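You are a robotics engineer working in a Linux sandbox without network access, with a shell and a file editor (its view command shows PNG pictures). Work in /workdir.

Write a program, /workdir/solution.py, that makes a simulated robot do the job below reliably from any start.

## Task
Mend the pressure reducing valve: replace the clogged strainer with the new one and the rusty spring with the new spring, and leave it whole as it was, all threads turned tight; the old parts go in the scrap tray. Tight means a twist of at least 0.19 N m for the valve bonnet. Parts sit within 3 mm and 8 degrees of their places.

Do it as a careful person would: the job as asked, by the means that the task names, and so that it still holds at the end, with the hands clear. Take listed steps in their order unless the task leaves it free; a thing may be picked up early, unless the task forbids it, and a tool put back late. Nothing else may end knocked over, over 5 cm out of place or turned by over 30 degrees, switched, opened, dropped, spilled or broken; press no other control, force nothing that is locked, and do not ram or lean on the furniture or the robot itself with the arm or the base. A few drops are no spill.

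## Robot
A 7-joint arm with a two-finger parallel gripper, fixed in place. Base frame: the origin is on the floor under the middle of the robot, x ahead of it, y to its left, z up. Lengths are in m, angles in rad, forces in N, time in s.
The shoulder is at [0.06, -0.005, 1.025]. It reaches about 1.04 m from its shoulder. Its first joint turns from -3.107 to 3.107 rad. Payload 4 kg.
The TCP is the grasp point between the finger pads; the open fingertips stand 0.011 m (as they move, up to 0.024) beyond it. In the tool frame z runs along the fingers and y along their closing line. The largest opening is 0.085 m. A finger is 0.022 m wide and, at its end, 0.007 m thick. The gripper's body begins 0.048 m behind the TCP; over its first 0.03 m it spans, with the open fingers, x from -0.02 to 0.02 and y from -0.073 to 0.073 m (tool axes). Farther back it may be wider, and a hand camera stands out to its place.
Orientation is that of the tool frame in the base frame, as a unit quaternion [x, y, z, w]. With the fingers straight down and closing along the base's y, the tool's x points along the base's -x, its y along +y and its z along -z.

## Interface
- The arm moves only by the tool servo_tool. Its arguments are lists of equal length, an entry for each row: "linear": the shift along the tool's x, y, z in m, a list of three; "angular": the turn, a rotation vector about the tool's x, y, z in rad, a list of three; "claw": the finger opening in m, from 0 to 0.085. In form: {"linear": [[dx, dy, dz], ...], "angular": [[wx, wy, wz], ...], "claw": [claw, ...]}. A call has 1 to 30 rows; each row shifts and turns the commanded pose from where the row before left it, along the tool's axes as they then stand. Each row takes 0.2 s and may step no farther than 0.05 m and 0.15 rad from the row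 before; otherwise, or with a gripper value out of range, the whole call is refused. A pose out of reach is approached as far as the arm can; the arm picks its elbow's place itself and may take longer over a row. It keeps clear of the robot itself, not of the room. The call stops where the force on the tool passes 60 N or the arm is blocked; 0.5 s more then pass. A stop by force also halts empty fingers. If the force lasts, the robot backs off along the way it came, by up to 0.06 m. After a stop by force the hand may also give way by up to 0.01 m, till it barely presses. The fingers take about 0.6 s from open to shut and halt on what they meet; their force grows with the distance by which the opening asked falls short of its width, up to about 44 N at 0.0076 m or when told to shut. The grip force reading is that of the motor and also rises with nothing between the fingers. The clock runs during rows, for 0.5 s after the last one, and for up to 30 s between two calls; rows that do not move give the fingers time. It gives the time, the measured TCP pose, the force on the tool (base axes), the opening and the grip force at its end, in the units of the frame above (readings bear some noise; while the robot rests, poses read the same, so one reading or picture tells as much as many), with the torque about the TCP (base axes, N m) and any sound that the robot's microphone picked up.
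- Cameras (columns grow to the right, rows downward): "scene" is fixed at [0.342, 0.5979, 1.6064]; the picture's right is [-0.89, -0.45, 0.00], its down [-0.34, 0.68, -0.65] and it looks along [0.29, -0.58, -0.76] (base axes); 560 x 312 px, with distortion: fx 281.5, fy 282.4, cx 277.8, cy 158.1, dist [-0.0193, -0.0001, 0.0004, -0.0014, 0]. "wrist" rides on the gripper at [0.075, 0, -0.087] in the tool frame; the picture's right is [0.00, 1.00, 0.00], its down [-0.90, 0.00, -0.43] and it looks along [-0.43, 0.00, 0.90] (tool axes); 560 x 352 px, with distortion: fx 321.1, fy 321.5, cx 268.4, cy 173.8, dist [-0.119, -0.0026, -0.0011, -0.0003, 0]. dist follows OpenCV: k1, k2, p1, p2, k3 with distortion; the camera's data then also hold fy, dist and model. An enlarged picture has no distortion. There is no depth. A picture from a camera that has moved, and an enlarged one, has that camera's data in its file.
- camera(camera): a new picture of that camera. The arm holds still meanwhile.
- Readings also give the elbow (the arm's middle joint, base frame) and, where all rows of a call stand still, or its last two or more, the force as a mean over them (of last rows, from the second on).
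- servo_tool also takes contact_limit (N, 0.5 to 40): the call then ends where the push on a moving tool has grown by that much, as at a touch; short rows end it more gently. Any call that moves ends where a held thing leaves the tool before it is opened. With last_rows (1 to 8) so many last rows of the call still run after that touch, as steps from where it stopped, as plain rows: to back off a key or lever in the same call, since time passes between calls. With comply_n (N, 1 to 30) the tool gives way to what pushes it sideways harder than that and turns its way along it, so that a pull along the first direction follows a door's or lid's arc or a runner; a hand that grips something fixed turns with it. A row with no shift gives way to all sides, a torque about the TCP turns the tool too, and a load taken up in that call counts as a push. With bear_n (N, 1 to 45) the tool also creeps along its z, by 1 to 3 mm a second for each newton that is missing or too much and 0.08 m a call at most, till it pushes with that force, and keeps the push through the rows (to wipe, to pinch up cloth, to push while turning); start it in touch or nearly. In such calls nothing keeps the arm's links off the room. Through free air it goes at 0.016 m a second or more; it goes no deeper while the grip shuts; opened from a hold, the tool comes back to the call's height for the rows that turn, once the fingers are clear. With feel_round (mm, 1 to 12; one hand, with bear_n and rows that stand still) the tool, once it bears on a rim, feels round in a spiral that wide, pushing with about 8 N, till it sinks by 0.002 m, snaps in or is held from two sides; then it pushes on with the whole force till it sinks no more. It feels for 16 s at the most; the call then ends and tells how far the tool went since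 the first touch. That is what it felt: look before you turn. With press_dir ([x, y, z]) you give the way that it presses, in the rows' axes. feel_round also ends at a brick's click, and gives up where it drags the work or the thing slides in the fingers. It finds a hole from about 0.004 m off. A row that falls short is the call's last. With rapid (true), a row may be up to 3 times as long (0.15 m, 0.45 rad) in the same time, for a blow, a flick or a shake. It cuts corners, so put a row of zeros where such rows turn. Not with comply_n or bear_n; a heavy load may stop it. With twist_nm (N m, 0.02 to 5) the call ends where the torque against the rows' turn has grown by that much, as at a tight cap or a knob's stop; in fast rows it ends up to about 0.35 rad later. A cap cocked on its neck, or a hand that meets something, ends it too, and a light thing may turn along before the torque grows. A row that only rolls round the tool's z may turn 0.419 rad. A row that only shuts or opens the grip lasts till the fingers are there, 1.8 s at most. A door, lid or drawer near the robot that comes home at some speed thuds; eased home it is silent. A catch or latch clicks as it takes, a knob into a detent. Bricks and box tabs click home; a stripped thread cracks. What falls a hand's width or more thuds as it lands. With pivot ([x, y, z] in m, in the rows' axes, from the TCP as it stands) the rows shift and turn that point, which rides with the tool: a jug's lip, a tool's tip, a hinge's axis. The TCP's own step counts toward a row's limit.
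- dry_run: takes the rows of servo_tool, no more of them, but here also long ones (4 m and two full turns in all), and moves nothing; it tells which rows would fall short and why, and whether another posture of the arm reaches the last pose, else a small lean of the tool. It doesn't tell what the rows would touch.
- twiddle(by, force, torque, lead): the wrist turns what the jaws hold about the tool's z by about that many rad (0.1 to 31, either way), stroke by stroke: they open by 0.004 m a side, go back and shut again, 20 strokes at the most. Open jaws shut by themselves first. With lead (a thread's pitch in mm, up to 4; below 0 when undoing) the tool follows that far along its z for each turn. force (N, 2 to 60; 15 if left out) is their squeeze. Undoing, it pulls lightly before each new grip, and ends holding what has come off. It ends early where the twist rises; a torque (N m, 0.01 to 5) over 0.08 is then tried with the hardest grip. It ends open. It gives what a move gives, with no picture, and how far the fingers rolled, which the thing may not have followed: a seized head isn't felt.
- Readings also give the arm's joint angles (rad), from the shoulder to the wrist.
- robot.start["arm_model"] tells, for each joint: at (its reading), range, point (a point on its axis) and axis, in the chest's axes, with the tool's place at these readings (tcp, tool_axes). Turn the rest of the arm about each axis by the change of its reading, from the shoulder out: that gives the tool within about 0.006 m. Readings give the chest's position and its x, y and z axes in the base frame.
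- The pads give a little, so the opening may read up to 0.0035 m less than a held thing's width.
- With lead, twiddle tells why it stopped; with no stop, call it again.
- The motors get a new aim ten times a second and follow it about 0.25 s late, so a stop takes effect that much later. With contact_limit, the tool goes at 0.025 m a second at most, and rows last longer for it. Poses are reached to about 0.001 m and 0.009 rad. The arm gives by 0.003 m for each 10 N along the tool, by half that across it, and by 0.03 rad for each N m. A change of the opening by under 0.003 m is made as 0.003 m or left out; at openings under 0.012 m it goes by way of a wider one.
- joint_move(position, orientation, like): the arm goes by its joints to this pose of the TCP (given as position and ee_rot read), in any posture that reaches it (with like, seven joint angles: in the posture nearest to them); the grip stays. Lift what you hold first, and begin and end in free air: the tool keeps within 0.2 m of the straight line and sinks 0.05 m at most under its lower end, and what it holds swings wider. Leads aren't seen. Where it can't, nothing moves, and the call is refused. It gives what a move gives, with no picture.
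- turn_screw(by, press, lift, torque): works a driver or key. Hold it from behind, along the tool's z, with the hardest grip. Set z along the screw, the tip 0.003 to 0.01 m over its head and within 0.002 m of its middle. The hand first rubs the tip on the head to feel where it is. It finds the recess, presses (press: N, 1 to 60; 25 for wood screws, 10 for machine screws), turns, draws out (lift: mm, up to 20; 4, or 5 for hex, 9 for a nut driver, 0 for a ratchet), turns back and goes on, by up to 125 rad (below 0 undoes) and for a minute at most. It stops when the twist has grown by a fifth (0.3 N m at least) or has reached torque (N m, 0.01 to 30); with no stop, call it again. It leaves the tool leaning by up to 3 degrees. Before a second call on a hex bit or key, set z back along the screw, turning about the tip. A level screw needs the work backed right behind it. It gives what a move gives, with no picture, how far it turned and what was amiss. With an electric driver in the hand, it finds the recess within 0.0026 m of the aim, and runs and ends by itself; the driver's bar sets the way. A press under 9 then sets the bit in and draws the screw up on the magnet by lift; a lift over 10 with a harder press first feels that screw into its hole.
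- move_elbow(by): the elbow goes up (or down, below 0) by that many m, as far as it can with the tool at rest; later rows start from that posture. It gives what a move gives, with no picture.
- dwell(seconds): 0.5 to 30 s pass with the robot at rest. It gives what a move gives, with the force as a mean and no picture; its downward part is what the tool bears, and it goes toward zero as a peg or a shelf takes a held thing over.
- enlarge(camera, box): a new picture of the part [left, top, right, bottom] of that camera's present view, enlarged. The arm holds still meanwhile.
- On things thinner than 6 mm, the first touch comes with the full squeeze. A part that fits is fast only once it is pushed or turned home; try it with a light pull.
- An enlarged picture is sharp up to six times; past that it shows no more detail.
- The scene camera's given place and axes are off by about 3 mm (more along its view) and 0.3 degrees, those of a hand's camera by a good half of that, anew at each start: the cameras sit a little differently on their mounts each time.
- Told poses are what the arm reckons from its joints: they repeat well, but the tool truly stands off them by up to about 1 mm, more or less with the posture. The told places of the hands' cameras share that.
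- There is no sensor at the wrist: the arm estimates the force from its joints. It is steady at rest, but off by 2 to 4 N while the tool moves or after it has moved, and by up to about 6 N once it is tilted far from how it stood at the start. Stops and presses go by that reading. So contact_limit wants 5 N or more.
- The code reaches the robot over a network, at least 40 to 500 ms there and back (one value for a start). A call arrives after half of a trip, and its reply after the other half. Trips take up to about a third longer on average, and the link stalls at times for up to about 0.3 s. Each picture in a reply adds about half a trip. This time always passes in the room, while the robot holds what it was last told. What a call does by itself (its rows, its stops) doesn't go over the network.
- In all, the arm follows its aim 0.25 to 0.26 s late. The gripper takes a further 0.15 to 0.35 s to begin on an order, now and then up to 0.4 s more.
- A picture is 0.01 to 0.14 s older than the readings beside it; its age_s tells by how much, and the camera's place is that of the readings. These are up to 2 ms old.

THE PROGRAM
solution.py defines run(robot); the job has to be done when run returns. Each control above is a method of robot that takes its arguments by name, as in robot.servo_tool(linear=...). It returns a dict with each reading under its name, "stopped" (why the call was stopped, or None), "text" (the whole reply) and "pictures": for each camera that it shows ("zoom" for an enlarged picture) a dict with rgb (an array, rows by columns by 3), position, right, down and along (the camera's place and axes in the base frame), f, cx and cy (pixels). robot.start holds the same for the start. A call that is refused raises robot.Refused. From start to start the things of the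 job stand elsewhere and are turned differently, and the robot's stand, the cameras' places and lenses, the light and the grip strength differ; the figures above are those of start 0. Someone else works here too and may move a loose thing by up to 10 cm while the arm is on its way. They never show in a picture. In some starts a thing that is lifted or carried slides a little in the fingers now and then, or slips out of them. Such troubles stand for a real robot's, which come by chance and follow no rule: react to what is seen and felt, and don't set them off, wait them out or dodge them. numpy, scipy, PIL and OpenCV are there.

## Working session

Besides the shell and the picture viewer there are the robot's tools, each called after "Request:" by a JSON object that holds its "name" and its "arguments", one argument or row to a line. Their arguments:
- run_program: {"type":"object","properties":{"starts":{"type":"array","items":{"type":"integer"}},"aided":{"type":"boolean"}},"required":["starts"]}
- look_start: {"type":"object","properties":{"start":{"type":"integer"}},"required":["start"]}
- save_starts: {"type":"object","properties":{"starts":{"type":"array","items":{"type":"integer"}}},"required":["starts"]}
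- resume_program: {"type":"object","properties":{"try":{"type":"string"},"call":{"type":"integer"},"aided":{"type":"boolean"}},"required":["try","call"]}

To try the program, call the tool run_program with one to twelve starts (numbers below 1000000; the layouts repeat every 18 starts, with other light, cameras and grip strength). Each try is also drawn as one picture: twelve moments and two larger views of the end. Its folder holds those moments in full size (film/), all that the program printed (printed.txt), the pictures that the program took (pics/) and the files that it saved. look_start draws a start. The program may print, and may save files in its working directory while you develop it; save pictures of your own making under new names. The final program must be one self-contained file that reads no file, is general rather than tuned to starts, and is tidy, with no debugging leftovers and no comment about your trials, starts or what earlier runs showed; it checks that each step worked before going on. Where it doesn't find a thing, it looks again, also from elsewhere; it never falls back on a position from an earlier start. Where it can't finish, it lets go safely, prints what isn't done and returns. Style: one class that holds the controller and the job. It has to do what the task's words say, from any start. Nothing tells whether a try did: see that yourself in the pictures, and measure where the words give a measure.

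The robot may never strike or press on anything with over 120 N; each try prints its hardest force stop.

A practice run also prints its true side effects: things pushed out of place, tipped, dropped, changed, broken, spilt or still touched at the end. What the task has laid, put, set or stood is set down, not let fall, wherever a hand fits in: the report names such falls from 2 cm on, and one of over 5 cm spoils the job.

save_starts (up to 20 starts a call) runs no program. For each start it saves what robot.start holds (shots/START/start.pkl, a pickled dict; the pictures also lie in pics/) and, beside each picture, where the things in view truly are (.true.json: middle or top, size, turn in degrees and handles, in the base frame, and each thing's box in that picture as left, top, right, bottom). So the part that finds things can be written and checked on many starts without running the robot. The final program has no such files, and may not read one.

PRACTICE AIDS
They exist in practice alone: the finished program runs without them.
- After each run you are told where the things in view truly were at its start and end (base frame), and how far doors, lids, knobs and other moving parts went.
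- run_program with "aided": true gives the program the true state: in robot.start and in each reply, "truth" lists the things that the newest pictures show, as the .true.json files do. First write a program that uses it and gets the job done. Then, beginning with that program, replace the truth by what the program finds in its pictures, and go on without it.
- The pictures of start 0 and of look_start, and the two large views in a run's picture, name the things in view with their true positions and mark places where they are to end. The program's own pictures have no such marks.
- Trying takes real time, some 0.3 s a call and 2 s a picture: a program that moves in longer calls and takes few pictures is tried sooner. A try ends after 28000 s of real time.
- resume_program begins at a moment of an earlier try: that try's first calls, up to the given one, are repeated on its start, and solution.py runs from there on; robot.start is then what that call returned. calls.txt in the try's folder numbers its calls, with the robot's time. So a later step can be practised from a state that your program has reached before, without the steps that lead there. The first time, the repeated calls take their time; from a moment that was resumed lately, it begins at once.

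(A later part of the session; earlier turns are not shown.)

```bash
cd /workdir/dev; sed -n 800,1180p main.py
```

```text
            blot_out(view, points)

    def chart(self, views):
        """Enters views into the map, each place from the view that sees it most steeply."""
        steepest = np.full(MAP_SHAPE, 0.6)
        for view in views:
            self.hide_valve(view)
            uv = {z: project(view, np.dstack([MAP_XY, np.full(MAP_SHAPE, z)])) for z in (BENCH, STAND, BOARD, TRAY_RIM)}
            height = view.eye[2] - BENCH
            steepness = height / np.hypot(height, np.linalg.norm(MAP_XY - view.eye[:2], axis=2))
            seen = (steepness > steepest) & (lookup(view.clear, uv[BENCH]) * lookup(view.clear, uv[TRAY_RIM]) > 0.99)
            steepest[seen] = steepness[seen]
            for name, levels in MAP_LEVELS.items():
                self.maps[name][seen] = np.min([lookup(view.tints[name], uv[z]) for z in levels], 0)[seen]
        self.board = fit_slab(self.maps["yellow"], BOARD_SIZE) or self.board
        self.tray = fit_slab(self.maps["red"], TRAY_SIZE) or self.tray

    def survey(self, shift=0.0):
        """Maps the whole bench from above, and finds the board, the tray and the valve's stand."""
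        self.overview = []
        x = 0.5 if self.stand is None else self.stand.centre[0] - 0.09
        for y in np.linspace(-0.45, 0.39, 4)[::1 if self.position[1] < 0 else -1]:
            self.swing(Stance(np.array([x - abs(shift), y + shift, 1.14]), 0.0, CAMERA_LEAN))
            if self.claw < OPEN:
                self.grip(OPEN)
            self.overview.append(self.look())
        self.swing(HOME)
        self.chart(self.overview)
        stand = fit_slab(self.maps["grey"], STAND_SIZE)
        if stand:
            facing = stand.angle + np.pi * (np.cos(stand.angle - bearing_of(stand.centre)) > 0)
            self.stand = stand._replace(angle=facing)
            if self.valve is None or np.linalg.norm(self.valve - stand.centre) > 8 * MM:
                self.valve = stand.centre

    def valve_shapes(self, spacing):
        """Points on the stand's plate, on its fittings and on each part in the valve."""
        if self.valve is None:
            return []
        origin = np.array([*self.valve, BENCH])
        return ([origin + block(*box, spacing) @ slab_axes(self.stand).T for box in STAND_BLOCKS]
                + [skin(part, self.seat_of(part), min(spacing, 5) * MM) for part in (BODY, *self.stack)])

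    def terrain(self):
        """The height of the level surface at each place (0 off the bench), and where bulky things stand."""
        ground = np.full(MAP_SHAPE, BENCH, np.float32)
        known = self.maps["bench"] > 0.5
        for slab, top in ((self.board, BOARD), (self.tray, TRAY_FLOOR), (self.stand, STAND)):
            if slab:
                ground[inset(slab, MAP_XY) > 0] = top
        known = cv2.morphologyEx(known.astype(np.uint8), cv2.MORPH_OPEN, disc(2)) | (ground > BENCH + MM)
        if not known.any():
            return ground, np.zeros(MAP_SHAPE, bool)
        extent = cv2.fillConvexPoly(np.zeros_like(known), cv2.convexHull(cv2.findNonZero(known)), 1)
        void = np.cumsum(extent, 0) == 0
        ground[void] = 0
        square = np.ones((round(0.09 / CELL),) * 2, np.uint8)
        return ground, cv2.morphologyEx((~void & (known == 0)).astype(np.uint8), cv2.MORPH_OPEN, square) > 0

    def cloth(self):
        return grown(cv2.blur(self.maps["red"], (15, 15)) > 0.6, 0.04)

    def relief(self, without=None):
        """The height of whatever stands at each place. Bulky things are taken to rise steeply
        from their near edge, but for cloth."""
        relief, bulky = self.terrain()
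        count = np.cumsum(bulky, 0)
        depth = (count - np.maximum.accumulate(np.where(bulky, 0, count), 0)) * CELL
        tallest = np.where(self.cloth(), 0.04, 0.28)
        relief[bulky] = BENCH + np.minimum(0.01 + 1.4 * depth, tallest)[bulky]
        if self.tray:
            relief[np.abs(inset(self.tray, MAP_XY) - 2 * MM) < 3 * MM] = TRAY_RIM
        shapes = self.valve_shapes(3) + [skin(part, pose, 2 * MM) for part, pose in self.loose.items()
                                         if pose and part is not without]
        for points in shapes:
            np.maximum.at(relief, cells_of(points), points[:, 2])
        for part, place in self.last_place.items():
            if part in self.loose and not self.loose[part] and part not in (self.held, without):
                patch = around(place, part.radius + 0.02)
                relief[patch] = max(relief[patch].max(), BENCH) + part.height
        return cv2.dilate(relief, np.ones((3, 3), np.uint8))

    def watch(self, part, pose, span=15 * MM):
        """Looks for a part close to an expected pose; gives its merit and pose, and the view."""
        view = self.look(middle(part, pose), max(part.radius, part.height / 3) + 0.03, part)
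        turns = (0, -10 * DEG, 10 * DEG) if np.sin(tilt_of(pose)) > 0.2 else (0,)
        axes = [Rotation.from_rotvec(UP * turn).apply(pose.axis) for turn in turns]
        guesses = [Pose(middle(part, pose) - axis * part.height / 2, axis) for axis in axes]
        starts = search([view], part, guesses, grid(span, 2 * MM), 1.2 * MM)[:2]
        return (*best_fit([view], part, starts, ON_THE_LEVEL), view)

    def hover(self, part, pose):
        """Goes over a part so that the hand's camera has it in view, leaning out if it is far."""
        top = skin(part, pose, 5 * MM)[:, 2].max()
        point = np.array([*middle(part, pose)[:2], top + 0.045])
        stances = [Stance(point, bearing_of(point), lean * DEG) for lean in (0, 15, 30)]
        self.travel(next(filter(within_reach, stances), stances[-1]))

    def see_seated(self, part, span=8 * MM):
        """Where a part sits in the valve, from where the hand is (None if it does not show), and the view."""
        merit_, pose, view = self.watch(part, self.seat_of(part), span)
        return pose if merit_ > FAINT else None, view

    def calibrate(self):
        """Sees the bonnet from all round; that gives the valve's axis and the camera's true place."""
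        point = np.array([*self.valve, BONNET.seat + BONNET.height + 0.045])
        bearing = bearing_of(point)
        rows, values = [], []
        for back, turn in ((0.07, 0.0), (0.0, 2.0), (0.0, 0.0), (0.0, -2.0)):
            self.travel(Stance(point - heading(bearing) * back, bearing + turn, 0.0))
            pose, view = self.see_seated(BONNET, 15 * MM)
            if pose is None:
                raise RuntimeError("the bonnet does not show on the valve")
            ray = along(pose, 0.9 * BONNET.height) - view.eye
            rows.append(np.hstack([np.eye(2), (np.outer(ray[:2] / ray[2], UP) - np.eye(2, 3)) @ view.axes.T]))
            values.append(pose.foot[:2])
        rows, values = np.vstack([*rows, 0.1 * np.eye(5)[2:]]), np.hstack([*values, np.zeros(3)])
        solution = np.linalg.lstsq(rows, values, rcond=None)[0]
        if np.abs(rows @ solution - values).max() > MM:
            raise RuntimeError("the views of the bonnet disagree")
        self.valve, self.lens_offset = solution[:2], self.lens_offset + solution[2:]

    def candidates(self, part):
        """Places where the survey shows something like the part, the likeliest first."""
        ground, bulky = self.terrain()
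        bulky &= ~self.cloth()
        expected = self.last_place.get(part, self.board.centre if self.board else self.valve)
        odds = 1 / (1 + np.sum((MAP_XY - expected[:2]) ** 2, 2) / 0.45 ** 2)
        odds[(inset(self.stand, MAP_XY) > -0.01) | grown(bulky, 0.025)] *= 0.5
        odds[distance_within(self.relief(part) > ground + 0.02) > 4 * MM] *= 0.4
        odds[(distance_within(bulky) > 0.035) | (ground == 0) | around(self.valve, 0.03)] = 0
        for other, pose in self.loose.items():
            if pose:
                odds[around(middle(other, pose), other.radius + 8 * MM)] = 0
        share = sum(self.maps[tint] * (tint != "yellow" or ground < BOARD - MM) for tint in part.tints)
        blob, halo = (cv2.GaussianBlur(share * (ground > 0), (0, 0), k * part.radius / CELL) for k in (0.5, 2))
        evidence = (blob - 0.7 * halo) * odds
        for view in self.overview:
            self.hide_valve(view)
        found = []
        while evidence.max() > 0.04 and len(found) < 30:
            cell = np.unravel_index(evidence.argmax(), MAP_SHAPE)
            xy = MAP_XY[cell]
            evidence[around(xy, 0.02 + part.height / 4)] = 0
            views = sorted(self.overview, key=lambda view: np.linalg.norm(view.eye[:2] - xy))[:2]
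            guesses = guesses_at(part, xy, ground[cell], part.rests)
            step = max(3 * MM, part.height / 18)
            shifts = likely_shifts(views, part, np.array([*xy, ground[cell] + part.radius]),
                                   grid(0.012 + part.height / 4, step), 100)
            score, pose = search(views, part, guesses, shifts, step * 2 / 3)[0]
            found.append((score * odds[cells_of(middle(part, pose))], middle(part, pose)))
        places = []
        for _, place in sorted(found, key=first, reverse=True):
            if all(np.linalg.norm(place - other) > 0.025 for other in places):
                places.append(place)
        return places

    def vantages(self, point):
        """Two stances from which the camera sees a point closely, from different sides."""
        options = []
        for turn, lean in product((0, 90, -90, 45, -45), (25, 0, 35, -15)):
            stance = Stance(None, bearing_of(point) + turn * DEG, lean * DEG)
            eye = point - tool_axes(stance) @ self.mount[:, 2] * 0.22
            stance = stance._replace(position=eye - tool_axes(stance) @ self.mount[:, 3])
            if within_reach(stance):
                options.append((eye, stance))
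        if not options:
            return []
        _, other = max(options, key=lambda option: min(np.linalg.norm(option[0] - options[0][0]), 0.09))
        return [options[0][1], other]

    def inspect(self, part, place):
        """Works out from two close views how a part lies near a place; gives its merit and pose.

        It is tried in its seat or at rest on level ground, and only then askew.
        """
        levels = self.levels_near(place, 0.025)
        highest = max(levels[-1], self.relief(part)[around(place, 0.03)].max())
        at_valve = np.linalg.norm(place[:2] - self.valve) < 0.01
        point = np.array([*place[:2], (highest if at_valve else (levels[0] + highest) / 2) + part.radius])
        views = []
        for stance in self.vantages(point):
            self.travel(stance)
            views.append(self.look(point, 0.05 + part.height / 3, part))
        if not views or np.linalg.norm(views[0].eye - views[1].eye) < 0.03:
            return 0.0, None

        def seated(which):
            starts = search(views, which, [self.seat_of(which)], grid(3 * MM, MM), MM)
            return best_fit(views, which, starts, ON_THE_LEVEL)

        def loose(level, tilts, rises, slack):
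            shifts = likely_shifts(views, part, np.array([*place[:2], level + part.radius]),
                                   grid(0.015 + part.height / 5, max(2.5 * MM, part.radius / 8), rises), 1200)
            starts = search(views, part, guesses_at(part, place, level, tilts), shifts, 1.6 * MM)
            return best_fit(views, part, starts[:5], slack)

        def weigh(fit, doubt):
            """A fit counts less if it sinks into something, and not at all if what it would hide shows."""
            score, pose = fit
            on_valve = np.linalg.norm(middle(part, pose)[:2] - self.valve) < 0.025
            if on_valve and part in (BONNET, CARTRIDGE) and seated(self.topmost())[0] > score:
                return 0.0, pose
            floor = min(part.seat, BODY.seat + BODY.height) if on_valve else levels[0]
            return score - doubt - 20 * max(0, floor - skin(part, pose, 3 * MM)[:, 2].min()), pose

        fits = [seated(part)] if at_valve else [loose(level, part.rests, [0], ON_THE_LEVEL) for level in levels]
        best = max((weigh(fit, 0.0) for fit in fits), key=first)
        if best[0] < PLAIN:
            askew = loose(levels[0], np.arange(0, 91 if is_symmetric(part) else 181, 15) * DEG,
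                          np.arange(0, highest - levels[0] + 8 * MM, 5 * MM), (9, 9, 3, 8, 8, 20))
            best = max(best, weigh(askew, 0.06), key=first)
        return best[0], self.settled(part, best[1], 3 * MM)

    def settled(self, part, pose, leeway):
        """The pose itself, or the resting pose on the ground that it is within some leeway of."""
        if is_symmetric(part) and pose.axis[2] < 0:
            pose = flipped(part, pose)
        centre = middle(part, pose)
        tilt = part.rests[np.argmin(np.abs(np.array(part.rests) - tilt_of(pose)))]
        for level in self.levels_near(centre, 6 * MM):
            rest = resting(part, centre, level, tilt, np.arctan2(pose.axis[1], pose.axis[0]))
            if abs(middle(part, rest)[2] - centre[2]) < leeway and abs(tilt - tilt_of(pose)) < 7 * DEG:
                return rest
        return pose

    def levels_near(self, place, radius):
        """The heights of the level surfaces round a place, the lowest first."""
        return np.unique(np.maximum(self.terrain()[0][around(place, radius)], BENCH)).tolist()

    def lose(self, part, place, why):
        """Notes that a part's place is no longer known, and breaks off the step."""
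        if part in self.stack:
            self.stack.remove(part)
        self.loose[part], self.last_place[part] = None, place
        raise RuntimeError(f"the {part.name} {why}")

    def find(self, part):
        """Finds a part whose place is not known, looking from other places if need be."""
        tried = []
        for shift in (None, 0.06, -0.06):
            if shift:
                self.survey(shift)
            places = self.candidates(part)
            last = self.last_place.get(part)
            if last is not None:
                near_valve = np.linalg.norm(last[:2] - self.valve) < 0.04
                places.insert(0 if near_valve else 3, self.seat_of(part).foot)
                places.insert(2 if near_valve else 1, last)
            best = (FAINT, None)
            for place in [p for p in places if all(np.linalg.norm((p - q)[:2]) > 0.02 for q in tried)][:5]:
                tried.append(place)
                best = max(best, self.inspect(part, place), key=first)
                if best[0] > PLAIN:
                    break
            if best[1]:
                return self.enter(part, best[1])
        raise RuntimeError(f"the {part.name} is nowhere to be seen")

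    def enter(self, part, pose):
        """Notes a part that has been found, as seated in the valve or as loose."""
        off = pose.foot - self.seat_of(part).foot
        if np.linalg.norm(off[:2]) < 4 * MM and abs(off[2]) < 2.5 * MM and tilt_of(pose) < 6 * DEG:
            del self.loose[part]
            self.stack.append(part)
        else:
            self.loose[part] = pose

    def confirm(self, part):
        """Looks at a loose part from where the hand is; gives how far it is from where it was."""
        before = self.loose[part]
        merit_, pose, _ = self.watch(part, before)
        if merit_ < FAINT:
            self.lose(part, middle(part, before), "is not where it was")
        self.loose[part] = pose
        return np.linalg.norm(middle(part, pose) - middle(part, before))

    def see_in_hand(self, pose, span):
        """How the held part shows near a pose in the tool frame: as that pose has it, slid along the
        fingers, and shifted and turned between them; for each the merit and the pose."""
        part = self.held
        view = self.look(middle(part, self.held_pose()), part.radius + part.height / 4 + 0.02, part)
        view.eye, view.axes = (view.eye - self.position) @ self.axes, view.axes @ self.axes
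        shifts = grid(span, 2 * MM)[:, (0, 2, 1)]
        axes = [Rotation.from_rotvec((0, turn * DEG, 0)).apply(pose.axis) for turn in range(-42, 43, 7)]
        guesses = [Pose(along(pose, part.hold) - axis * part.hold, axis) for axis in axes]
        slid = search([view], part, [pose], shifts[shifts[:, 0] == 0], 1.2 * MM)
        turned = search([view], part, guesses, shifts, 1.2 * MM)[:3]
        return [(verdict([view], part, pose), pose),
                best_fit([view], part, slid, (0.3, 0.5, 5, 0.1, 0.1, 0.1)),
                best_fit([view], part, turned, (5, 0.5, 5, 0.1, 10, 0.1))]

    def check_hold(self):
        """Follows the held part if it plainly has slid or turned in the fingers."""
        part = self.held
        options = self.see_in_hand(self.shown_in_hand, 12 * MM)
        merit_, seen = options[np.argmax([score - doubt for (score, _), doubt in zip(options, (0, 0.04, 0.14))])]
        if merit_ > FAINT:
            shift = (middle(part, seen) - middle(part, self.shown_in_hand)) * (1, 0, 1)
            axis = squared(seen.axis)
            self.in_hand = Pose(middle(part, self.in_hand) + shift - axis * part.height / 2, axis)
            self.shown_in_hand = seen

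    # Handling

    def grasp_at(self, part, pose, heading_, lean, depth):
        """The stance whose fingertips reach some depth past the part's holding point."""
        stance = Stance(None, heading_, lean)
        axes = tool_axes(stance)
        hold = max(part.hold, min(19 * MM, 0.6 * part.height) * abs(pose.axis @ axes[:, 0]))
        return stance._replace(position=along(pose, hold) + axes[:, 2] * (depth - tip_length(part.width)))

    def approaches(self, part):
        """Ways to come at a loose part: its pose (either end up, if they are alike), heading and lean."""
        pose = self.loose[part]
        for pose in [pose] + [flipped(part, pose)] * int(is_symmetric(part) and tilt_of(pose) > 70 * DEG):
            headings = np.arctan2(pose.axis[1], pose.axis[0]) + np.array([0, np.pi])
            if np.sin(tilt_of(pose)) < 0.1:
                headings = bearing_of(pose.foot) + np.arange(-6, 7) * np.pi / 8
            for heading_ in headings:
                tilt = np.arctan2(pose.axis @ heading(heading_), pose.axis[2])
                for lean in (np.clip(-tilt, -0.5, 0.5), *np.array([-32, -25, -12, 0, 15, 30]) * DEG):
                    yield pose, heading_, lean

    def plan_grasp(self, part):
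        """The best way to take a loose part, clear of its neighbours and toward having it upright: the
        part's pose, the hand's heading and lean, the fingers' depth and their opening; or None."""
        relief = self.relief(part)
        roomy = cv2.dilate(relief, disc(12 * MM / CELL))
        options = []
        for pose, heading_, lean in self.approaches(part):
            pitch = pitch_of(pose.axis @ tool_axes(Stance(None, heading_, lean)))
            rest, last_lean = next_rest(part, pitch, part in SCRAP)
            cost = abs(lean) * (1 + 0.5 * np.sign(lean) * np.cos(heading_ - bearing_of(pose.foot)))
            cost += abs(last_lean) + (part not in SCRAP) * (3 * rest + (abs(pitch) > 5 * DEG))
            spare = along(resting(part, pose.foot, 0.0, rest, 0.0), part.hold)[2] - 11 * MM * abs(np.sin(last_lean))
            deepest = np.clip((spare - 2 * MM) / np.cos(last_lean), 4.5 * MM, 6 * MM + 8 * MM * abs(np.sin(pitch)))
            for play, depth in product((18 * MM, 11 * MM, 6 * MM), np.arange(deepest, 2.5 * MM, -1.5 * MM)):
                stance = self.grasp_at(part, pose, heading_, lean, depth)
                hand = hand_shell(part.width, part.width + play)
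                if not within_reach(stance):
                    break
                if headroom(relief, stance, hand) > 1.5 * MM:
                    cost += 0.1 * abs(turn_of(stance)) + 0.6 * (headroom(roomy, stance, hand) < 0)
                    cost += 40 * (deepest - depth) - 80 * play
                    options.append((cost, pose, heading_, lean, depth, part.width + play))
                    break
        for _, *plan in sorted(options, key=first)[:12]:
            if abs(plan[2]) < 5 * DEG or self.can_travel(self.grasp_at(part, *plan[:4])):
                return plan
        return None

    def way_out(self, part):
        """The level shift that brings a loose part into the most open place close by."""
        relief, pose = self.relief(part), self.loose[part]
        body = skin(part, pose, 3 * MM)
        rise = np.where(relief > 0, np.clip(relief - body[:, 2].min(), 0, 0.03), 0.05)
        crowding = cv2.GaussianBlur(rise, (0, 0), (part.radius + 0.012) / CELL)

        def cost(shift):
            overlaps = [np.mean(relief[cells_of(body + shift * t)] > body[:, 2] + 2 * MM) for t in np.linspace(0, 1, 7)]
            return crowding[cells_of(middle(part, pose) + shift)] + 0.3 * (max(overlaps) - overlaps[0])

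        return min((heading(k * np.pi / 8) * length for k in range(16) for length in (0.025, 0.045)), key=cost)

    def plan_pinch(self, part, shift):
        """A stance and a width for pinching whatever can be reached of a part, with room to shift it."""
        relief, centre = self.relief(part), middle(part, self.loose[part])
        body = skin(part, self.loose[part], 1.5 * MM) - centre
        options = []
        for k, lean, aside in product(range(16), np.array([0, 22, 42]) * DEG, np.array([0, -7, 7, -14, 14]) * MM):
            stance = Stance(centre, k * np.pi / 8, lean)
            x, y, z = (body @ tool_axes(stance) - (aside, 0, 0)).T
            for depth in np.array([20, 16, 12, 9, 6]) * MM:
                tip = z[np.abs(x) < 11 * MM].min(initial=0.1) + depth
                touched, held = (y[(np.abs(x) < 11 * MM - rim) & (z < tip - rim)] for rim in (0, 2.5 * MM))
                if len(held) < 20 or not 8 * MM < np.ptp(touched) < min(np.ptp(held) + 0.8 * MM, OPEN - 0.01):
                    continue
                width = round(np.ptp(touched) / 2, 3) * 2
                place = (aside, (touched.min() + touched.max()) / 2, tip - tip_length(width))
                pinch = stance._replace(position=centre + tool_axes(stance) @ place)
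```

```bash
cd /workdir/dev; sed -n 1180,1560p main.py; cat harness.py
```

```text
                pinch = stance._replace(position=centre + tool_axes(stance) @ place)
                way = [pinch._replace(position=pinch.position + shift * t) for t in (0, 0.3, 0.6, 1)]
                room = min(headroom(relief, stop, hand_shell(width, width + 8 * MM)) for stop in way)
                if within_reach(way[0]) and within_reach(way[-1]):
                    options.append((10 * min(room, MM) + min(depth, 0.012) - abs(aside) / 2 - 0.01 * lean, pinch, width))
        if not options:
            raise RuntimeError(f"the {part.name} lies where the fingers cannot get at it")
        return max(options, key=first)[1:]

    def draw_out(self, part):
        """Draws a part out of a tight place; it then has to be found anew."""
        shift = self.way_out(part)
        stance, width = self.plan_pinch(part, shift)
        self.claw = width + 8 * MM
        self.travel(raised(stance, 0.04))
        self.move(stance, 6 * MM, contact_limit=7)
        self.grip(0)
        if self.arrived(stance) and self.reply["finger_gap"] < width + 3 * MM:
            self.move(stance._replace(position=self.position + shift + UP * 2 * MM), 4 * MM, contact_limit=8)
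        self.grip(width + 8 * MM)
        self.move(raised(self.stance(), 0.05), 0.01, contact_limit=10)
        self.lose(part, middle(part, self.loose[part]) + shift, "lay in a tight place")

    def seize(self, part, pose, stance):
        """From just above, goes down round a part and closes the fingers on it."""
        if not self.move(stance, 8 * MM, contact_limit=7) and self.position[2] > stance.position[2] + 2 * MM:
            self.move(raised(self.stance(), 0.03))
            raise RuntimeError(f"the fingers met something on their way to the {part.name}")
        if not self.arrived(stance):
            raise RuntimeError(f"the hand fell short of the {part.name}")
        self.close_on(part, pose)

    def close_on(self, part, pose):
        """Grips a part, and looks how it sits in the fingers."""
        opening = self.claw
        self.grip(0)
        if abs(self.reply["finger_gap"] - part.width) > 4 * MM:
            self.grip(opening)
            self.move(raised(self.stance(), 0.03))
            self.lose(part, middle(part, pose), "did not come between the fingers")
        if part in self.stack:
            self.stack.remove(part)
        self.held, self.in_hand, self.loose[part] = part, self.in_tool(part, pose), None
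        _, self.shown_in_hand = self.see_in_hand(self.in_hand, 0)[1]
        self.in_hand = self.in_tool(part, pose)

    def in_tool(self, part, pose):
        """A pose in the tool frame, once the fingers have centred the part between them."""
        axis = squared(pose.axis @ self.axes)
        return Pose((along(pose, part.hold) - self.position) @ self.axes * (1, 0, 1) - axis * part.hold, axis)

    def pick_up(self, part):
        """Takes a loose part, once two looks in a row have shown it in the same place."""
        for _ in range(4):
            self.loose[part], *plan, self.claw = self.plan_grasp(part) or self.draw_out(part)
            stance = self.grasp_at(part, self.loose[part], *plan)
            self.travel(raised(stance, skin(part, self.loose[part], 5 * MM)[:, 2].max() + 0.055 - stance.position[2]))
            self.chart([self.look()])
            if self.confirm(part) > 4 * MM:
                continue
            stance = self.grasp_at(part, self.loose[part], *plan)
            self.move(raised(stance, skin(part, self.loose[part], 5 * MM)[:, 2].max() + 0.032 - stance.position[2]))
            if self.confirm(part) < 2.5 * MM:
                self.seize(part, self.loose[part], self.grasp_at(part, self.loose[part], *plan))
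                self.move(raised(self.stance(), 0.02), 0.01)
                return
        raise RuntimeError(f"the {part.name} does not keep still")

    def stance_for(self, foot, heading_, lean):
        """The stance that brings the held part's foot to a point."""
        stance = Stance(None, heading_, lean)
        return stance._replace(position=foot - tool_axes(stance) @ self.in_hand.foot)

    def free_spots(self, in_tray, wish, size):
        """The map's cells with room for something of a size, the best first."""
        ground, bulky = self.terrain()
        if in_tray:
            free = (inset(self.tray, MAP_XY) > 0) & grown(self.maps["red"] > 0.5, 0.012)
        else:
            free = (self.maps["bench"] > 0.4) & (ground < BENCH + MM)
            free |= (self.maps["yellow"] > 0.4) & (ground > BOARD - MM)
        free &= (ground > 0) & (self.relief() < ground + MM) & (cv2.erode(ground, disc(1)) == ground)
        room, edge = distance_within(free), distance_within((ground > 0) & (self.cloth() | ~bulky))
        cost = np.linalg.norm(MAP_XY - self.position[:2], axis=2) + 0.25 * (ground > BOARD - MM)
        cost += 5 * np.maximum(0, (0.035 if in_tray else 0.06) - room) + 4 * np.maximum(0, 0.11 - edge)
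        if wish is not None:
            cost += 20 * np.minimum(np.linalg.norm(MAP_XY - wish, axis=2), 0.03)
        cost[room < size] = cost[1::2] = cost[:, 1::2] = np.inf
        return list(zip(*np.unravel_index(np.argsort(cost, None)[:np.isfinite(cost).sum()], MAP_SHAPE)))

    def plan_spot(self, in_tray, wish):
        """A stance that sets the held part on a free spot, and that spot; near a wished one, if any."""
        part, ground = self.held, self.terrain()[0]
        rest, best_lean = next_rest(part, pitch_of(self.in_hand.axis), in_tray)
        cells = self.free_spots(in_tray, wish, np.hypot(part.radius, np.sin(rest) * part.height / 2) + 6 * MM)
        hand, body = hand_shell(part.width, part.width + 0.014), skin(part, self.in_hand, 3 * MM)
        roomy = cv2.dilate(self.relief(), disc(8 * MM / CELL))
        leans = best_lean + np.array([0, 15, 30]) * DEG if in_tray else best_lean * np.array([1, 0.8, 0])
        for lean, turns in product(leans, ([0], [-1.5, 1.5])):
            up = tool_axes(Stance(None, 0.0, lean))[2]
            height = max(-np.min(body @ up), MM - np.min(hand @ up))
            if height + np.min(body @ up) > 0.01 or lean > 35 * DEG and turns != [0]:
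                continue
            for cell, turn in product(cells, turns):
                stance = Stance(None, bearing_of(MAP_XY[cell]) + turn, lean)
                offset = tool_axes(stance) @ middle(part, self.in_hand)
                stance = stance._replace(position=np.array([*MAP_XY[cell] - offset[:2], ground[cell] + height]))
                regrasp = raised(stance._replace(lean=-25 * DEG if rest else 0.0), 0.05)
                if (within_reach(stance) and (in_tray or within_reach(regrasp))
                        and headroom(roomy, stance, hand) > 0.5 * MM):
                    return stance, MAP_XY[cell]
        raise RuntimeError(f"there is no free spot for the {part.name}")

    def set_down(self, in_tray=False):
        """Sets the held part down gently, as near upright as the hand can turn it."""
        part = self.held
        stance, spot = self.plan_spot(in_tray, None)
        for _ in range(5):
            self.travel(raised(stance._replace(lean=stance.lean * (stance.lean < 35 * DEG)), 0.035))
            self.chart([self.look()])
            self.check_hold()
            wish, (stance, spot) = spot, self.plan_spot(in_tray, spot)
            if np.linalg.norm(spot - wish) < 0.02:
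                break
        self.travel(raised(stance, 0.015))
        self.move(raised(stance, 0.012), 0.01)
        self.move(raised(stance, -0.01), 3 * MM, contact_limit=5)
        if np.linalg.norm(self.position - stance.position) > 0.012:
            raise RuntimeError(f"the {part.name} did not come down on its spot")
        pose = self.settled(part, self.held_pose(), 0.014)
        self.let_go()
        self.loose[part] = pose
        self.hover(part, pose)
        self.confirm(part)

    def let_go(self):
        part, self.held = self.held, None
        self.grip(part.width + 0.014)
        self.move(raised(self.stance(), 0.02), 0.01)

    # The valve

    def check_stack(self):
        top = self.topmost()
        self.hover(top, self.seat_of(top))
        return self.see_top()

    def topmost(self):
        return self.stack[-1] if self.stack else BODY

    def see_top(self):
        """Gives how far off the valve's axis the topmost part sits; if it does not show there, it counts
        as lost. Parts with little play also tell where the axis is."""
        top = self.topmost()
        pose, _ = self.see_seated(top)
        if top is BODY and pose is None:
            raise RuntimeError("the valve's body does not show")
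        if top is not BODY and (pose is None or np.linalg.norm(pose.foot[:2] - self.valve) > 4 * MM):
            self.lose(top, self.seat_of(top).foot, "does not sit in the valve")
        self.valve = self.valve + AXIS_TRUST.get(top, 0) * (pose.foot[:2] - self.valve)
        return pose.foot - self.seat_of(top).foot

    def take_out(self, part):
        """Lifts the topmost part out of the valve."""
        self.claw = part.width + 0.018
        off = self.check_stack()
        pose = Pose(self.seat_of(part).foot + off * (part is not BONNET), UP)
        stance = self.grasp_at(part, pose, bearing_of(pose.foot), 0.0, 6 * MM)
        if part is BONNET:
            self.unscrew(stance)
        else:
            self.seize(part, pose, stance)
        top = self.topmost()
        self.move(raised(self.stance(), top.seat + top.height + 0.02 - self.held_pose().foot[2]), 0.015)

    def regrip_bonnet(self, height, turn):
        """Opens, winds the wrist to a turn, and grips the bonnet again with the TCP at a height."""
        self.grip(BONNET.width + 0.018)
        self.roll(turn_of(self.stance()) - turn)
        stance = Stance(np.array([*self.valve, height]), bearing_of(self.valve) + turn, 0.0)
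        self.sync(self.robot.camera(camera="wrist")["pictures"]["wrist"])
        self.move(stance, 0.01)
        self.grip(0)
        if abs(self.reply["finger_gap"] - BONNET.width) > 4 * MM:
            self.grip(OPEN)
            raise RuntimeError("the fingers did not close on the bonnet")

    def unscrew(self, stance):
        """Turns the bonnet off its thread, stroke by stroke, until a light pull lifts it."""
        if not self.move(stance, 8 * MM, contact_limit=8):
            self.move(raised(self.stance(), 0.06))
            raise RuntimeError("the fingers met something on their way to the bonnet")
        self.tight, turned = False, 0.0
        for goal in (THREAD_TURNS + np.array([0.2, 0.8, 1.6, 2.4])) * 2 * np.pi:
            for _ in range(8):
                if turned > goal - 0.1:
                    break
                rise = min(turned / (2 * np.pi), THREAD_TURNS) * THREAD_PITCH
                stroke = min(2 * WRIST_TURN, goal - turned)
                self.regrip_bonnet(stance.position[2] + rise, -stroke / 2 if stroke == goal - turned else -WRIST_TURN)
                turned -= self.roll(-stroke, THREAD_PITCH)
            start = self.stance()
            if self.move(raised(start, 5 * MM), 2 * MM, contact_limit=10):
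                rise = THREAD_TURNS * THREAD_PITCH + self.position[2] - start.position[2]
                return self.close_on(BONNET, Pose(self.seat_of(BONNET).foot + UP * rise, UP))
            self.move(start)
        self.grip(OPEN)
        raise RuntimeError("the bonnet does not come off")

    def probe(self, aim, depth):
        """Lowers the held part from over a point till it bears; gives how deep it went."""
        self.check_hold()
        bearing, lean = bearing_of(self.valve), pitch_of(self.in_hand.axis)
        if abs(lean) > 10 * DEG:
            raise RuntimeError(f"the {self.held.name} has tipped in the fingers")
        self.move(self.stance_for(aim + UP * 4 * MM, bearing, lean), 8 * MM)
        self.move(self.stance_for(aim - UP * (depth + 4 * MM), bearing, lean), 4 * MM, contact_limit=6)
        return aim[2] - self.held_pose().foot[2]

    def put_in(self, part):
        """Lowers the held part onto its seat. If it catches, it is tried round the deepest place so far."""
        top, bearing = self.topmost(), bearing_of(self.valve)
        entry = top.seat + top.height
        aside = np.array([*self.valve, entry + 0.018]) - heading(bearing) * (part.radius + top.radius)
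        self.travel(self.stance_for(aside, bearing, 0.0))
        off = self.see_top() * (part is not BONNET)
        aims = [np.array([*self.valve, entry]) + off * (1 - 0.8 * MM / max(np.linalg.norm(off), 0.8 * MM))]
        depth = entry - part.seat - THREAD_TURNS * THREAD_PITCH * (part is BONNET)
        deepest, enough = -np.inf, depth - (2.2 if part is BONNET else 4.5) * MM
        self.move(self.stance_for(aims[0] + UP * 0.012, bearing, 0.0), 0.015)
        while True:
            aim = aims.pop(0)
            sunk = self.probe(aim, depth)
            fingers_down = self.position[2] - tip_length(part.width) < BODY.seat + BODY.height + 2.5 * MM
            if sunk > (4 * MM if fingers_down else enough):
                break
            self.move(raised(self.stance(), sunk + 0.01), 8 * MM)
            if sunk > deepest + 2 * MM:
                aims, deepest = [aim + heading(bearing + k * np.pi / 2) * 1.7 * MM for k in (0, 2, 1, 3)], sunk
            if not aims:
                raise RuntimeError(f"the {part.name} does not go onto its seat")
        del self.loose[part]
        self.stack.append(part)
        if part is BONNET:
            self.held = None
            self.tighten(THREAD_TURNS)
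        else:
            self.let_go()
            self.check_stack()

    def tighten(self, turns):
        """Screws the gripped bonnet down from some turns above its seat; the last bit goes by feel."""
        height, turned, twists = self.position[2], 0.0, [0.0]
        snug, wary = (turns - 0.2) * 2 * np.pi, 0.0
        while not self.tight and turned < (turns + 1) * 2 * np.pi:
            room = turn_of(self.stance()) + WRIST_TURN
            if room < 0.2:
                self.regrip_bonnet(height - min(turned / (2 * np.pi), turns) * THREAD_PITCH, WRIST_TURN)
            elif wary <= turned < snug - 0.1:
                turned += self.roll(min(room, snug - turned), THREAD_PITCH, twist_nm=0.6)
                wary = turned + 0.5 * bool(self.reply["stopped"])
            else:
                turned += self.roll(0.1 if twists[-1] < 0.17 else 0.04, THREAD_PITCH)
                twists.append(self.reply["moment"][2])
                self.tight = twists[-1] > FIRM_TWIST or len(twists) > 21 and np.median(twists[-21:]) > LEAST_TWIST
        print(f"The bonnet was turned {turned / (2 * np.pi):.2f} times, up to {max(twists):.2f} N m.")
        self.grip(BONNET.width + 0.018)
        self.check_stack()
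        if not self.tight:
            raise RuntimeError("the bonnet does not get tight")

    def retighten(self, part):
        self.claw = part.width + 0.018
        self.check_stack()
        stance = self.grasp_at(part, self.seat_of(part), bearing_of(self.valve), 0.0, 6 * MM)
        self.move(stance, 8 * MM, contact_limit=8)
        self.regrip_bonnet(stance.position[2], WRIST_TURN)
        self.tighten(0.0)

    # The job

    def in_tray(self, part):
        pose = self.loose.get(part)
        return bool(pose and self.tray) and inset(self.tray, middle(part, pose)[:2]) > 0.01 and middle(part, pose)[2] < TRAY_RIM + 5 * MM

    def move_aside(self, part):
        self.fallen.discard(part)
        self.pick_up(part)
        self.set_down(part in SCRAP)

    def remove(self, part):
        self.take_out(part)
        self.set_down(part in SCRAP)

    def install(self, part):
        """Puts a loose part into the valve, or first sets it up so that it can be taken from above."""
        self.pick_up(part)
        if abs(pitch_of(self.in_hand.axis)) > 8 * DEG:
            self.set_down()
        else:
            self.put_in(part)

    def prepare(self, _):
        for shift in (0.0, 0.06, -0.06):
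            self.survey(shift)
            if self.stand and self.tray:
                return self.calibrate()
        raise RuntimeError("the valve or the tray is nowhere to be seen")

    def next_step(self):
        """What to do next and with which part; None once the job is done."""
        loose = {part: pose for part, pose in self.loose.items() if part not in self.abandoned}
        if not self.lens_offset.any():
            return self.prepare, BODY
        for part, pose in loose.items():
            if pose is None:
                return self.find, part
        for part, pose in loose.items():
            in_the_way = np.linalg.norm(middle(part, pose)[:2] - self.valve) < 0.035 + part.radius
            if in_the_way or part in SCRAP and (part in self.fallen or not self.in_tray(part)):
                return self.move_aside, part
        if self.stack != WHOLE[:len(self.stack)]:
            return self.remove, self.stack[-1]
        if len(self.stack) < len(WHOLE):
            return self.install, WHOLE[len(self.stack)]
        if not self.tight:
            return self.retighten, BONNET
        return None

    def recover(self):
        """After a mishap: empties the hand, and takes stock of the bench and the valve."""
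        if self.held:
            self.set_down()
        self.survey()

    def run(self):
        self.swing(HOME)
        failures, shaken = Counter(), False
        for _ in range(80):
            step = (lambda _: self.recover(), None) if shaken else self.next_step()
            if step is None:
                break
            action, part = step
            try:
                action(part)
                shaken = False
            except (RuntimeError, self.robot.Refused) as trouble:
                print(f"{self.reply['time']:.0f} s: {trouble}")
                shaken = self.lens_offset.any()
                failures[part] += 1
                if failures[part] > 6:
                    if part not in SCRAP or part in self.stack:
                        break
                    self.abandoned.append(part)
        self.finish()

    def finish(self):
        """Lets go of anything still held, draws the hand back and tells how the job stands."""
        if self.held:
            try:
                self.move(raised(self.stance(), BENCH - self.held_pose().foot[2] - 0.01), 0.01, contact_limit=5)
                self.let_go()
            except RuntimeError as trouble:
                print(trouble)
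        self.claw = OPEN if self.position[2] > 0.9 else self.claw
        self.swing(HOME)
        undone = [f"the {part.name} is not in the valve" for part in WHOLE if part not in self.stack]
        undone += [f"the {part.name} is not in the scrap tray" for part in SCRAP if not self.in_tray(part)]
        undone += ["the bonnet is not tightened"] * (not self.tight)
        print("Not done: " + "; ".join(undone) if undone else "The valve is mended.")


def run(robot):
    ValveMender(robot).run()


# ---- practice harness (not part of the solution) ----
import pickle as _pk, time as _tm, traceback as _tb, io as _io
_LOG=open('log.txt','w')
def _log(*a): print(*a,file=_LOG);_LOG.flush()
def _r(x,k=1000): return np.round(np.array(x,float)*k,1).tolist()
class _Robot:
    def __init__(s,r): s._r=r;s.start=r.start;s.Refused=r.Refused;s.T={};s.n=0;s.pic=None;s.t=0;s.note(r.start);s.job=None;s.carry=0
    def note(s,o):
        for t in o.get('truth',[]): s.T[t['name']]=t
        s.t=o.get('time',s.t);s.gf=max(getattr(s,'gf',0) if 'gf' in s.__dict__ else 0,o.get('grip_force',0))
    def __getattr__(s,name):
        def call(**kw):
            try: o=getattr(s._r,name)(**kw)
            except s.Refused as e: _log('    REFUSED',name,str(e)[:200]);raise
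            s.n+=1;s.note(o)
            if name=='enlarge': s.pic=o['pictures']['zoom']
            if o.get('stopped') or o.get('sound'): _log('    #%d %s stop:'%(s.n,name),str(o.get('stopped'))[11:45],'F',o.get('force'),'M',o.get('moment'),'z',o.get('position',[0]*3)[2],s.job and s.job.held and ('foot est %.1f'%(1e3*(o['position'][2]+s.job.held_pose().foot[2]-s.job.position[2])),s.T.get(s.job.held.name,{}).get('foot_top_z')),o.get('sound') or '')
            if name=='dry_run' and 'every row' not in o['text']: _log('    dry',o['text'][:200])
            return o
        return call
def _err(j,part,pose):
    t=j.robot.T.get(part.name)
    if pose is None: return 'None'
    s='at %s tilt %.0f'%(_r(middle(part,pose)),tilt_of(pose)/DEG)
    return s+(' err %s truetilt %s'%(_r(middle(part,pose)-t['centre']),t.get('tilt')) if t and 'centre' in t else '')
_SAVED=[]
def _wrap(name,after=None,before=True):
    f=getattr(ValveMender,name)
    def g(j,*a,**k):
        if before: _log('#%d t%.0f %s'%(j.robot.n,j.robot.t,name),*[x.name for x in a if isinstance(x,Part)])
        t0=_tm.process_time();o=f(j,*a,**k)
        if after: _log('  #%d %s: %s'%(j.robot.n,name,after(j,o,*a),)+(' cpu %.0f'%(_tm.process_time()-t0) if _tm.process_time()-t0>4 else ''))
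        return o
    setattr(ValveMender,name,g)
for _n in ('remove','install','move_aside','recover','retighten','find'): _wrap(_n)
_wrap('survey',lambda j,o,*a:' '.join('%s %s %.0f'%(n,_r(s.centre-j.robot.T[n]['centre'][:2]),(s.angle/DEG-j.robot.T[n]['yaw']+45)%90-45) if s and n in j.robot.T else n+str(s and _r(s.centre)) for n,s in (('spares board',j.board),('scrap tray',j.tray),('reducing valve stand',j.stand))),False)
_wrap('calibrate',lambda j,o:'%s off %s'%(_r(j.valve),_r(j.lens_offset)),False)
_wrap('watch',lambda j,o,part,*a:'%s %.2f %s'%(part.name,o[0],_err(j,part,o[1]) if part is not BODY else _r(o[1].foot)),False)
_wrap('inspect',lambda j,o,part,place:'%s near %s %.2f %s'%(part.name,_r(place[:2]),o[0],_err(j,part,o[1])),False)
_wrap('candidates',lambda j,o,part:'%s %d %s true %s'%(part.name,len(o),[_r(p[:2]) for p in o[:4]],j.robot.T.get(part.name,{}).get('centre')),False)
_wrap('see_in_hand',lambda j,o,*a:' | '.join('%.2f %s %.0f'%(m,_r(middle(j.held,p)[::2]),pitch_of(p.axis)/DEG) for m,p in o)+' true %s gap %.1f'%(_th(j),j.reply['finger_gap']*1e3),False)
def _th(j):
    t=j.robot.T.get(j.held.name)
    return t and (_r(((t['centre']-j.position)@j.axes)[::2]),t['tilt'])
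_wrap('check_hold',lambda j,o:_err(j,j.held,j.held_pose()),False)
_wrap('plan_grasp',lambda j,o,part:o and 'turn %.0f lean %.0f depth %.1f open %.0f'%(wrap(o[1]-bearing_of(o[0].foot))/DEG,o[2]/DEG,o[3]*1e3,o[4]*1e3),False)
_wrap('plan_spot',lambda j,o,*a:'%s turn %.0f lean %.0f'%(_r(o[1]),turn_of(o[0])/DEG,o[0].lean/DEG),False)
_let_go=ValveMender.let_go
def _lg(j):
    _log('  let_go',_err(j,j.held,j.held_pose()),'F',j.reply['force']);_let_go(j)
ValveMender.let_go=_lg
_look=ValveMender.look
def _lk(j,*a,**k):
    v=_look(j,*a,**k);p=dict(j.robot.pic);p['rgb']=cv2.imencode('.png',p['rgb'])[1]
    _SAVED.append(dict(n=j.robot.n,pic=p,eye=v.eye.copy(),scale=v.scale,clear=np.packbits(v.clear>0),tone=j.tone,truth=dict(j.robot.T),pos=j.position,axes=j.axes));return v
ValveMender.look=_lk
_print=print
def print(*a,**k):
    _print(*a,**k)
    if not k: _print('!!',*a,file=_LOG)
def run(robot):
    r=_Robot(robot);t0=_tm.process_time()
    try: r.job=ValveMender(r);r.job.run()
    except Exception: _log(_tb.format_exc());_print(_tb.format_exc()[-600:])
    _log('cpu',_tm.process_time()-t0)
    for n,t in r.T.items():
        if 'centre' in t: _log('END',n,t['centre'],t.get('tilt'))
    _pk.dump(_SAVED,open('views.pkl','wb'))
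_follow=ValveMender.follow
def _mv(j,way,*a,**k):
    s=j.stance();o=_follow(j,way,*a,**k)
    if o and way and (not j.arrived(way[-1]) or j.contorted()):
        f=lambda s:'%s h%.0f l%.0f'%(np.round(s.position*1e3).astype(int).tolist(),s.heading/DEG,s.lean/DEG)
        _log('    #%d short: from %s to %s got %s q %s'%(j.robot.n,f(s),f(way[-1]),f(j.stance()),np.round(j.reply['joint angles'],2).tolist()))
    return o
ValveMender.follow=_mv
_roll=ValveMender.roll
def _rl(j,angle,*a,**k):
    o=_roll(j,angle,*a,**k)
    if 0<angle<0.11: _LOG.write(' %.2f/%s'%(j.reply['moment'][2],j.robot.T.get('valve bonnet',{}).get('yaw')))
    return o
ValveMender.roll=_rl
_wrap('tighten',lambda j,o,*a:'grip %s %s stand %s'%(j.robot.gf,j.robot.T.get('valve bonnet'),j.robot.T.get('reducing valve stand',{}).get('yaw')),False)
def _plain(x):
    if isinstance(x,Part): return ('Part',x.name)
    if isinstance(x,(Pose,Slab)): return (type(x).__name__,)+tuple(x)
    if isinstance(x,dict): return {_plain(k):_plain(v) for k,v in x.items()}
    if isinstance(x,(list,set)): return [_plain(v) for v in x]
    return x
_ND=[0]
def _dump(j,tag):
    d={k:_plain(v) for k,v in j.__dict__.items() if k not in('robot','overview','lens','reply','maps')}
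    d['maps']={k:(v*255).astype('u1') for k,v in j.maps.items()};d['reply']={k:v for k,v in j.reply.items() if k!='pictures'};d['lens']=dict(j.lens)
    import gzip;_pk.dump(d,gzip.open('state_%s.pkl.gz'%tag,'wb'))
_recover=ValveMender.recover
def _rc(j,*a):
    if _ND[0]<4: _ND[0]+=1;_dump(j,j.robot.n)
    return _recover(j,*a)
ValveMender.recover=_rc

DROP=0.2;SEED=1;MAXDROP=2
_RNG=[];_PLAN=[None]
_follow2=ValveMender.follow;_close=ValveMender.close_on
def _co(j,*a):
    _close(j,*a)
    if not _RNG: _RNG.append(np.random.default_rng(int(abs(j.robot.start['position'][0]*1e4+j.robot.start['position'][1]*1e5))+SEED))
    g=_RNG[0];_PLAN[0]=g.uniform(0.03,0.06) if len(_RNG)<=MAXDROP and g.random()<DROP else None
ValveMender.close_on=_co
def _dr(j,way,**k):
    if j.held and _PLAN[0] and not k and way:
        P=np.array([j.position]+[s.position for s in way]);d=np.cumsum(np.linalg.norm(np.diff(P,axis=0),axis=1))
        if d[-1]<_PLAN[0]: _PLAN[0]-=d[-1]
        else:
            n=int(np.searchsorted(d,_PLAN[0]));at=way[n]._replace(position=P[n+1]-unit(P[n+1]-P[n])*(d[n]-_PLAN[0]));_PLAN[0]=None
            _follow2(j,way[:n]+[at]);_RNG.append(0)
            print('INJECTED drop of',j.held.name,'at',_r(j.held_pose().foot-[*j.valve,0.74]))
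            j.robot.servo_tool(linear=[[0,0,0]],angular=[[0,0,0]],claw=[j.held.width+0.006])
            j.servo(linear=[[0,0,0]]*5,angular=[[0,0,0]]*5,claw=[0.0]*5)
            return _follow2(j,way[n:])
    return _follow2(j,way,**k)
ValveMender.follow=_dr
_wrap('plan_pinch',lambda j,o,part,s:'%s shift %s h%.0f l%.0f w%.0f'%(part.name,_r(s),o[0].heading/DEG,o[0].lean/DEG,o[1]*1e3),False)
```

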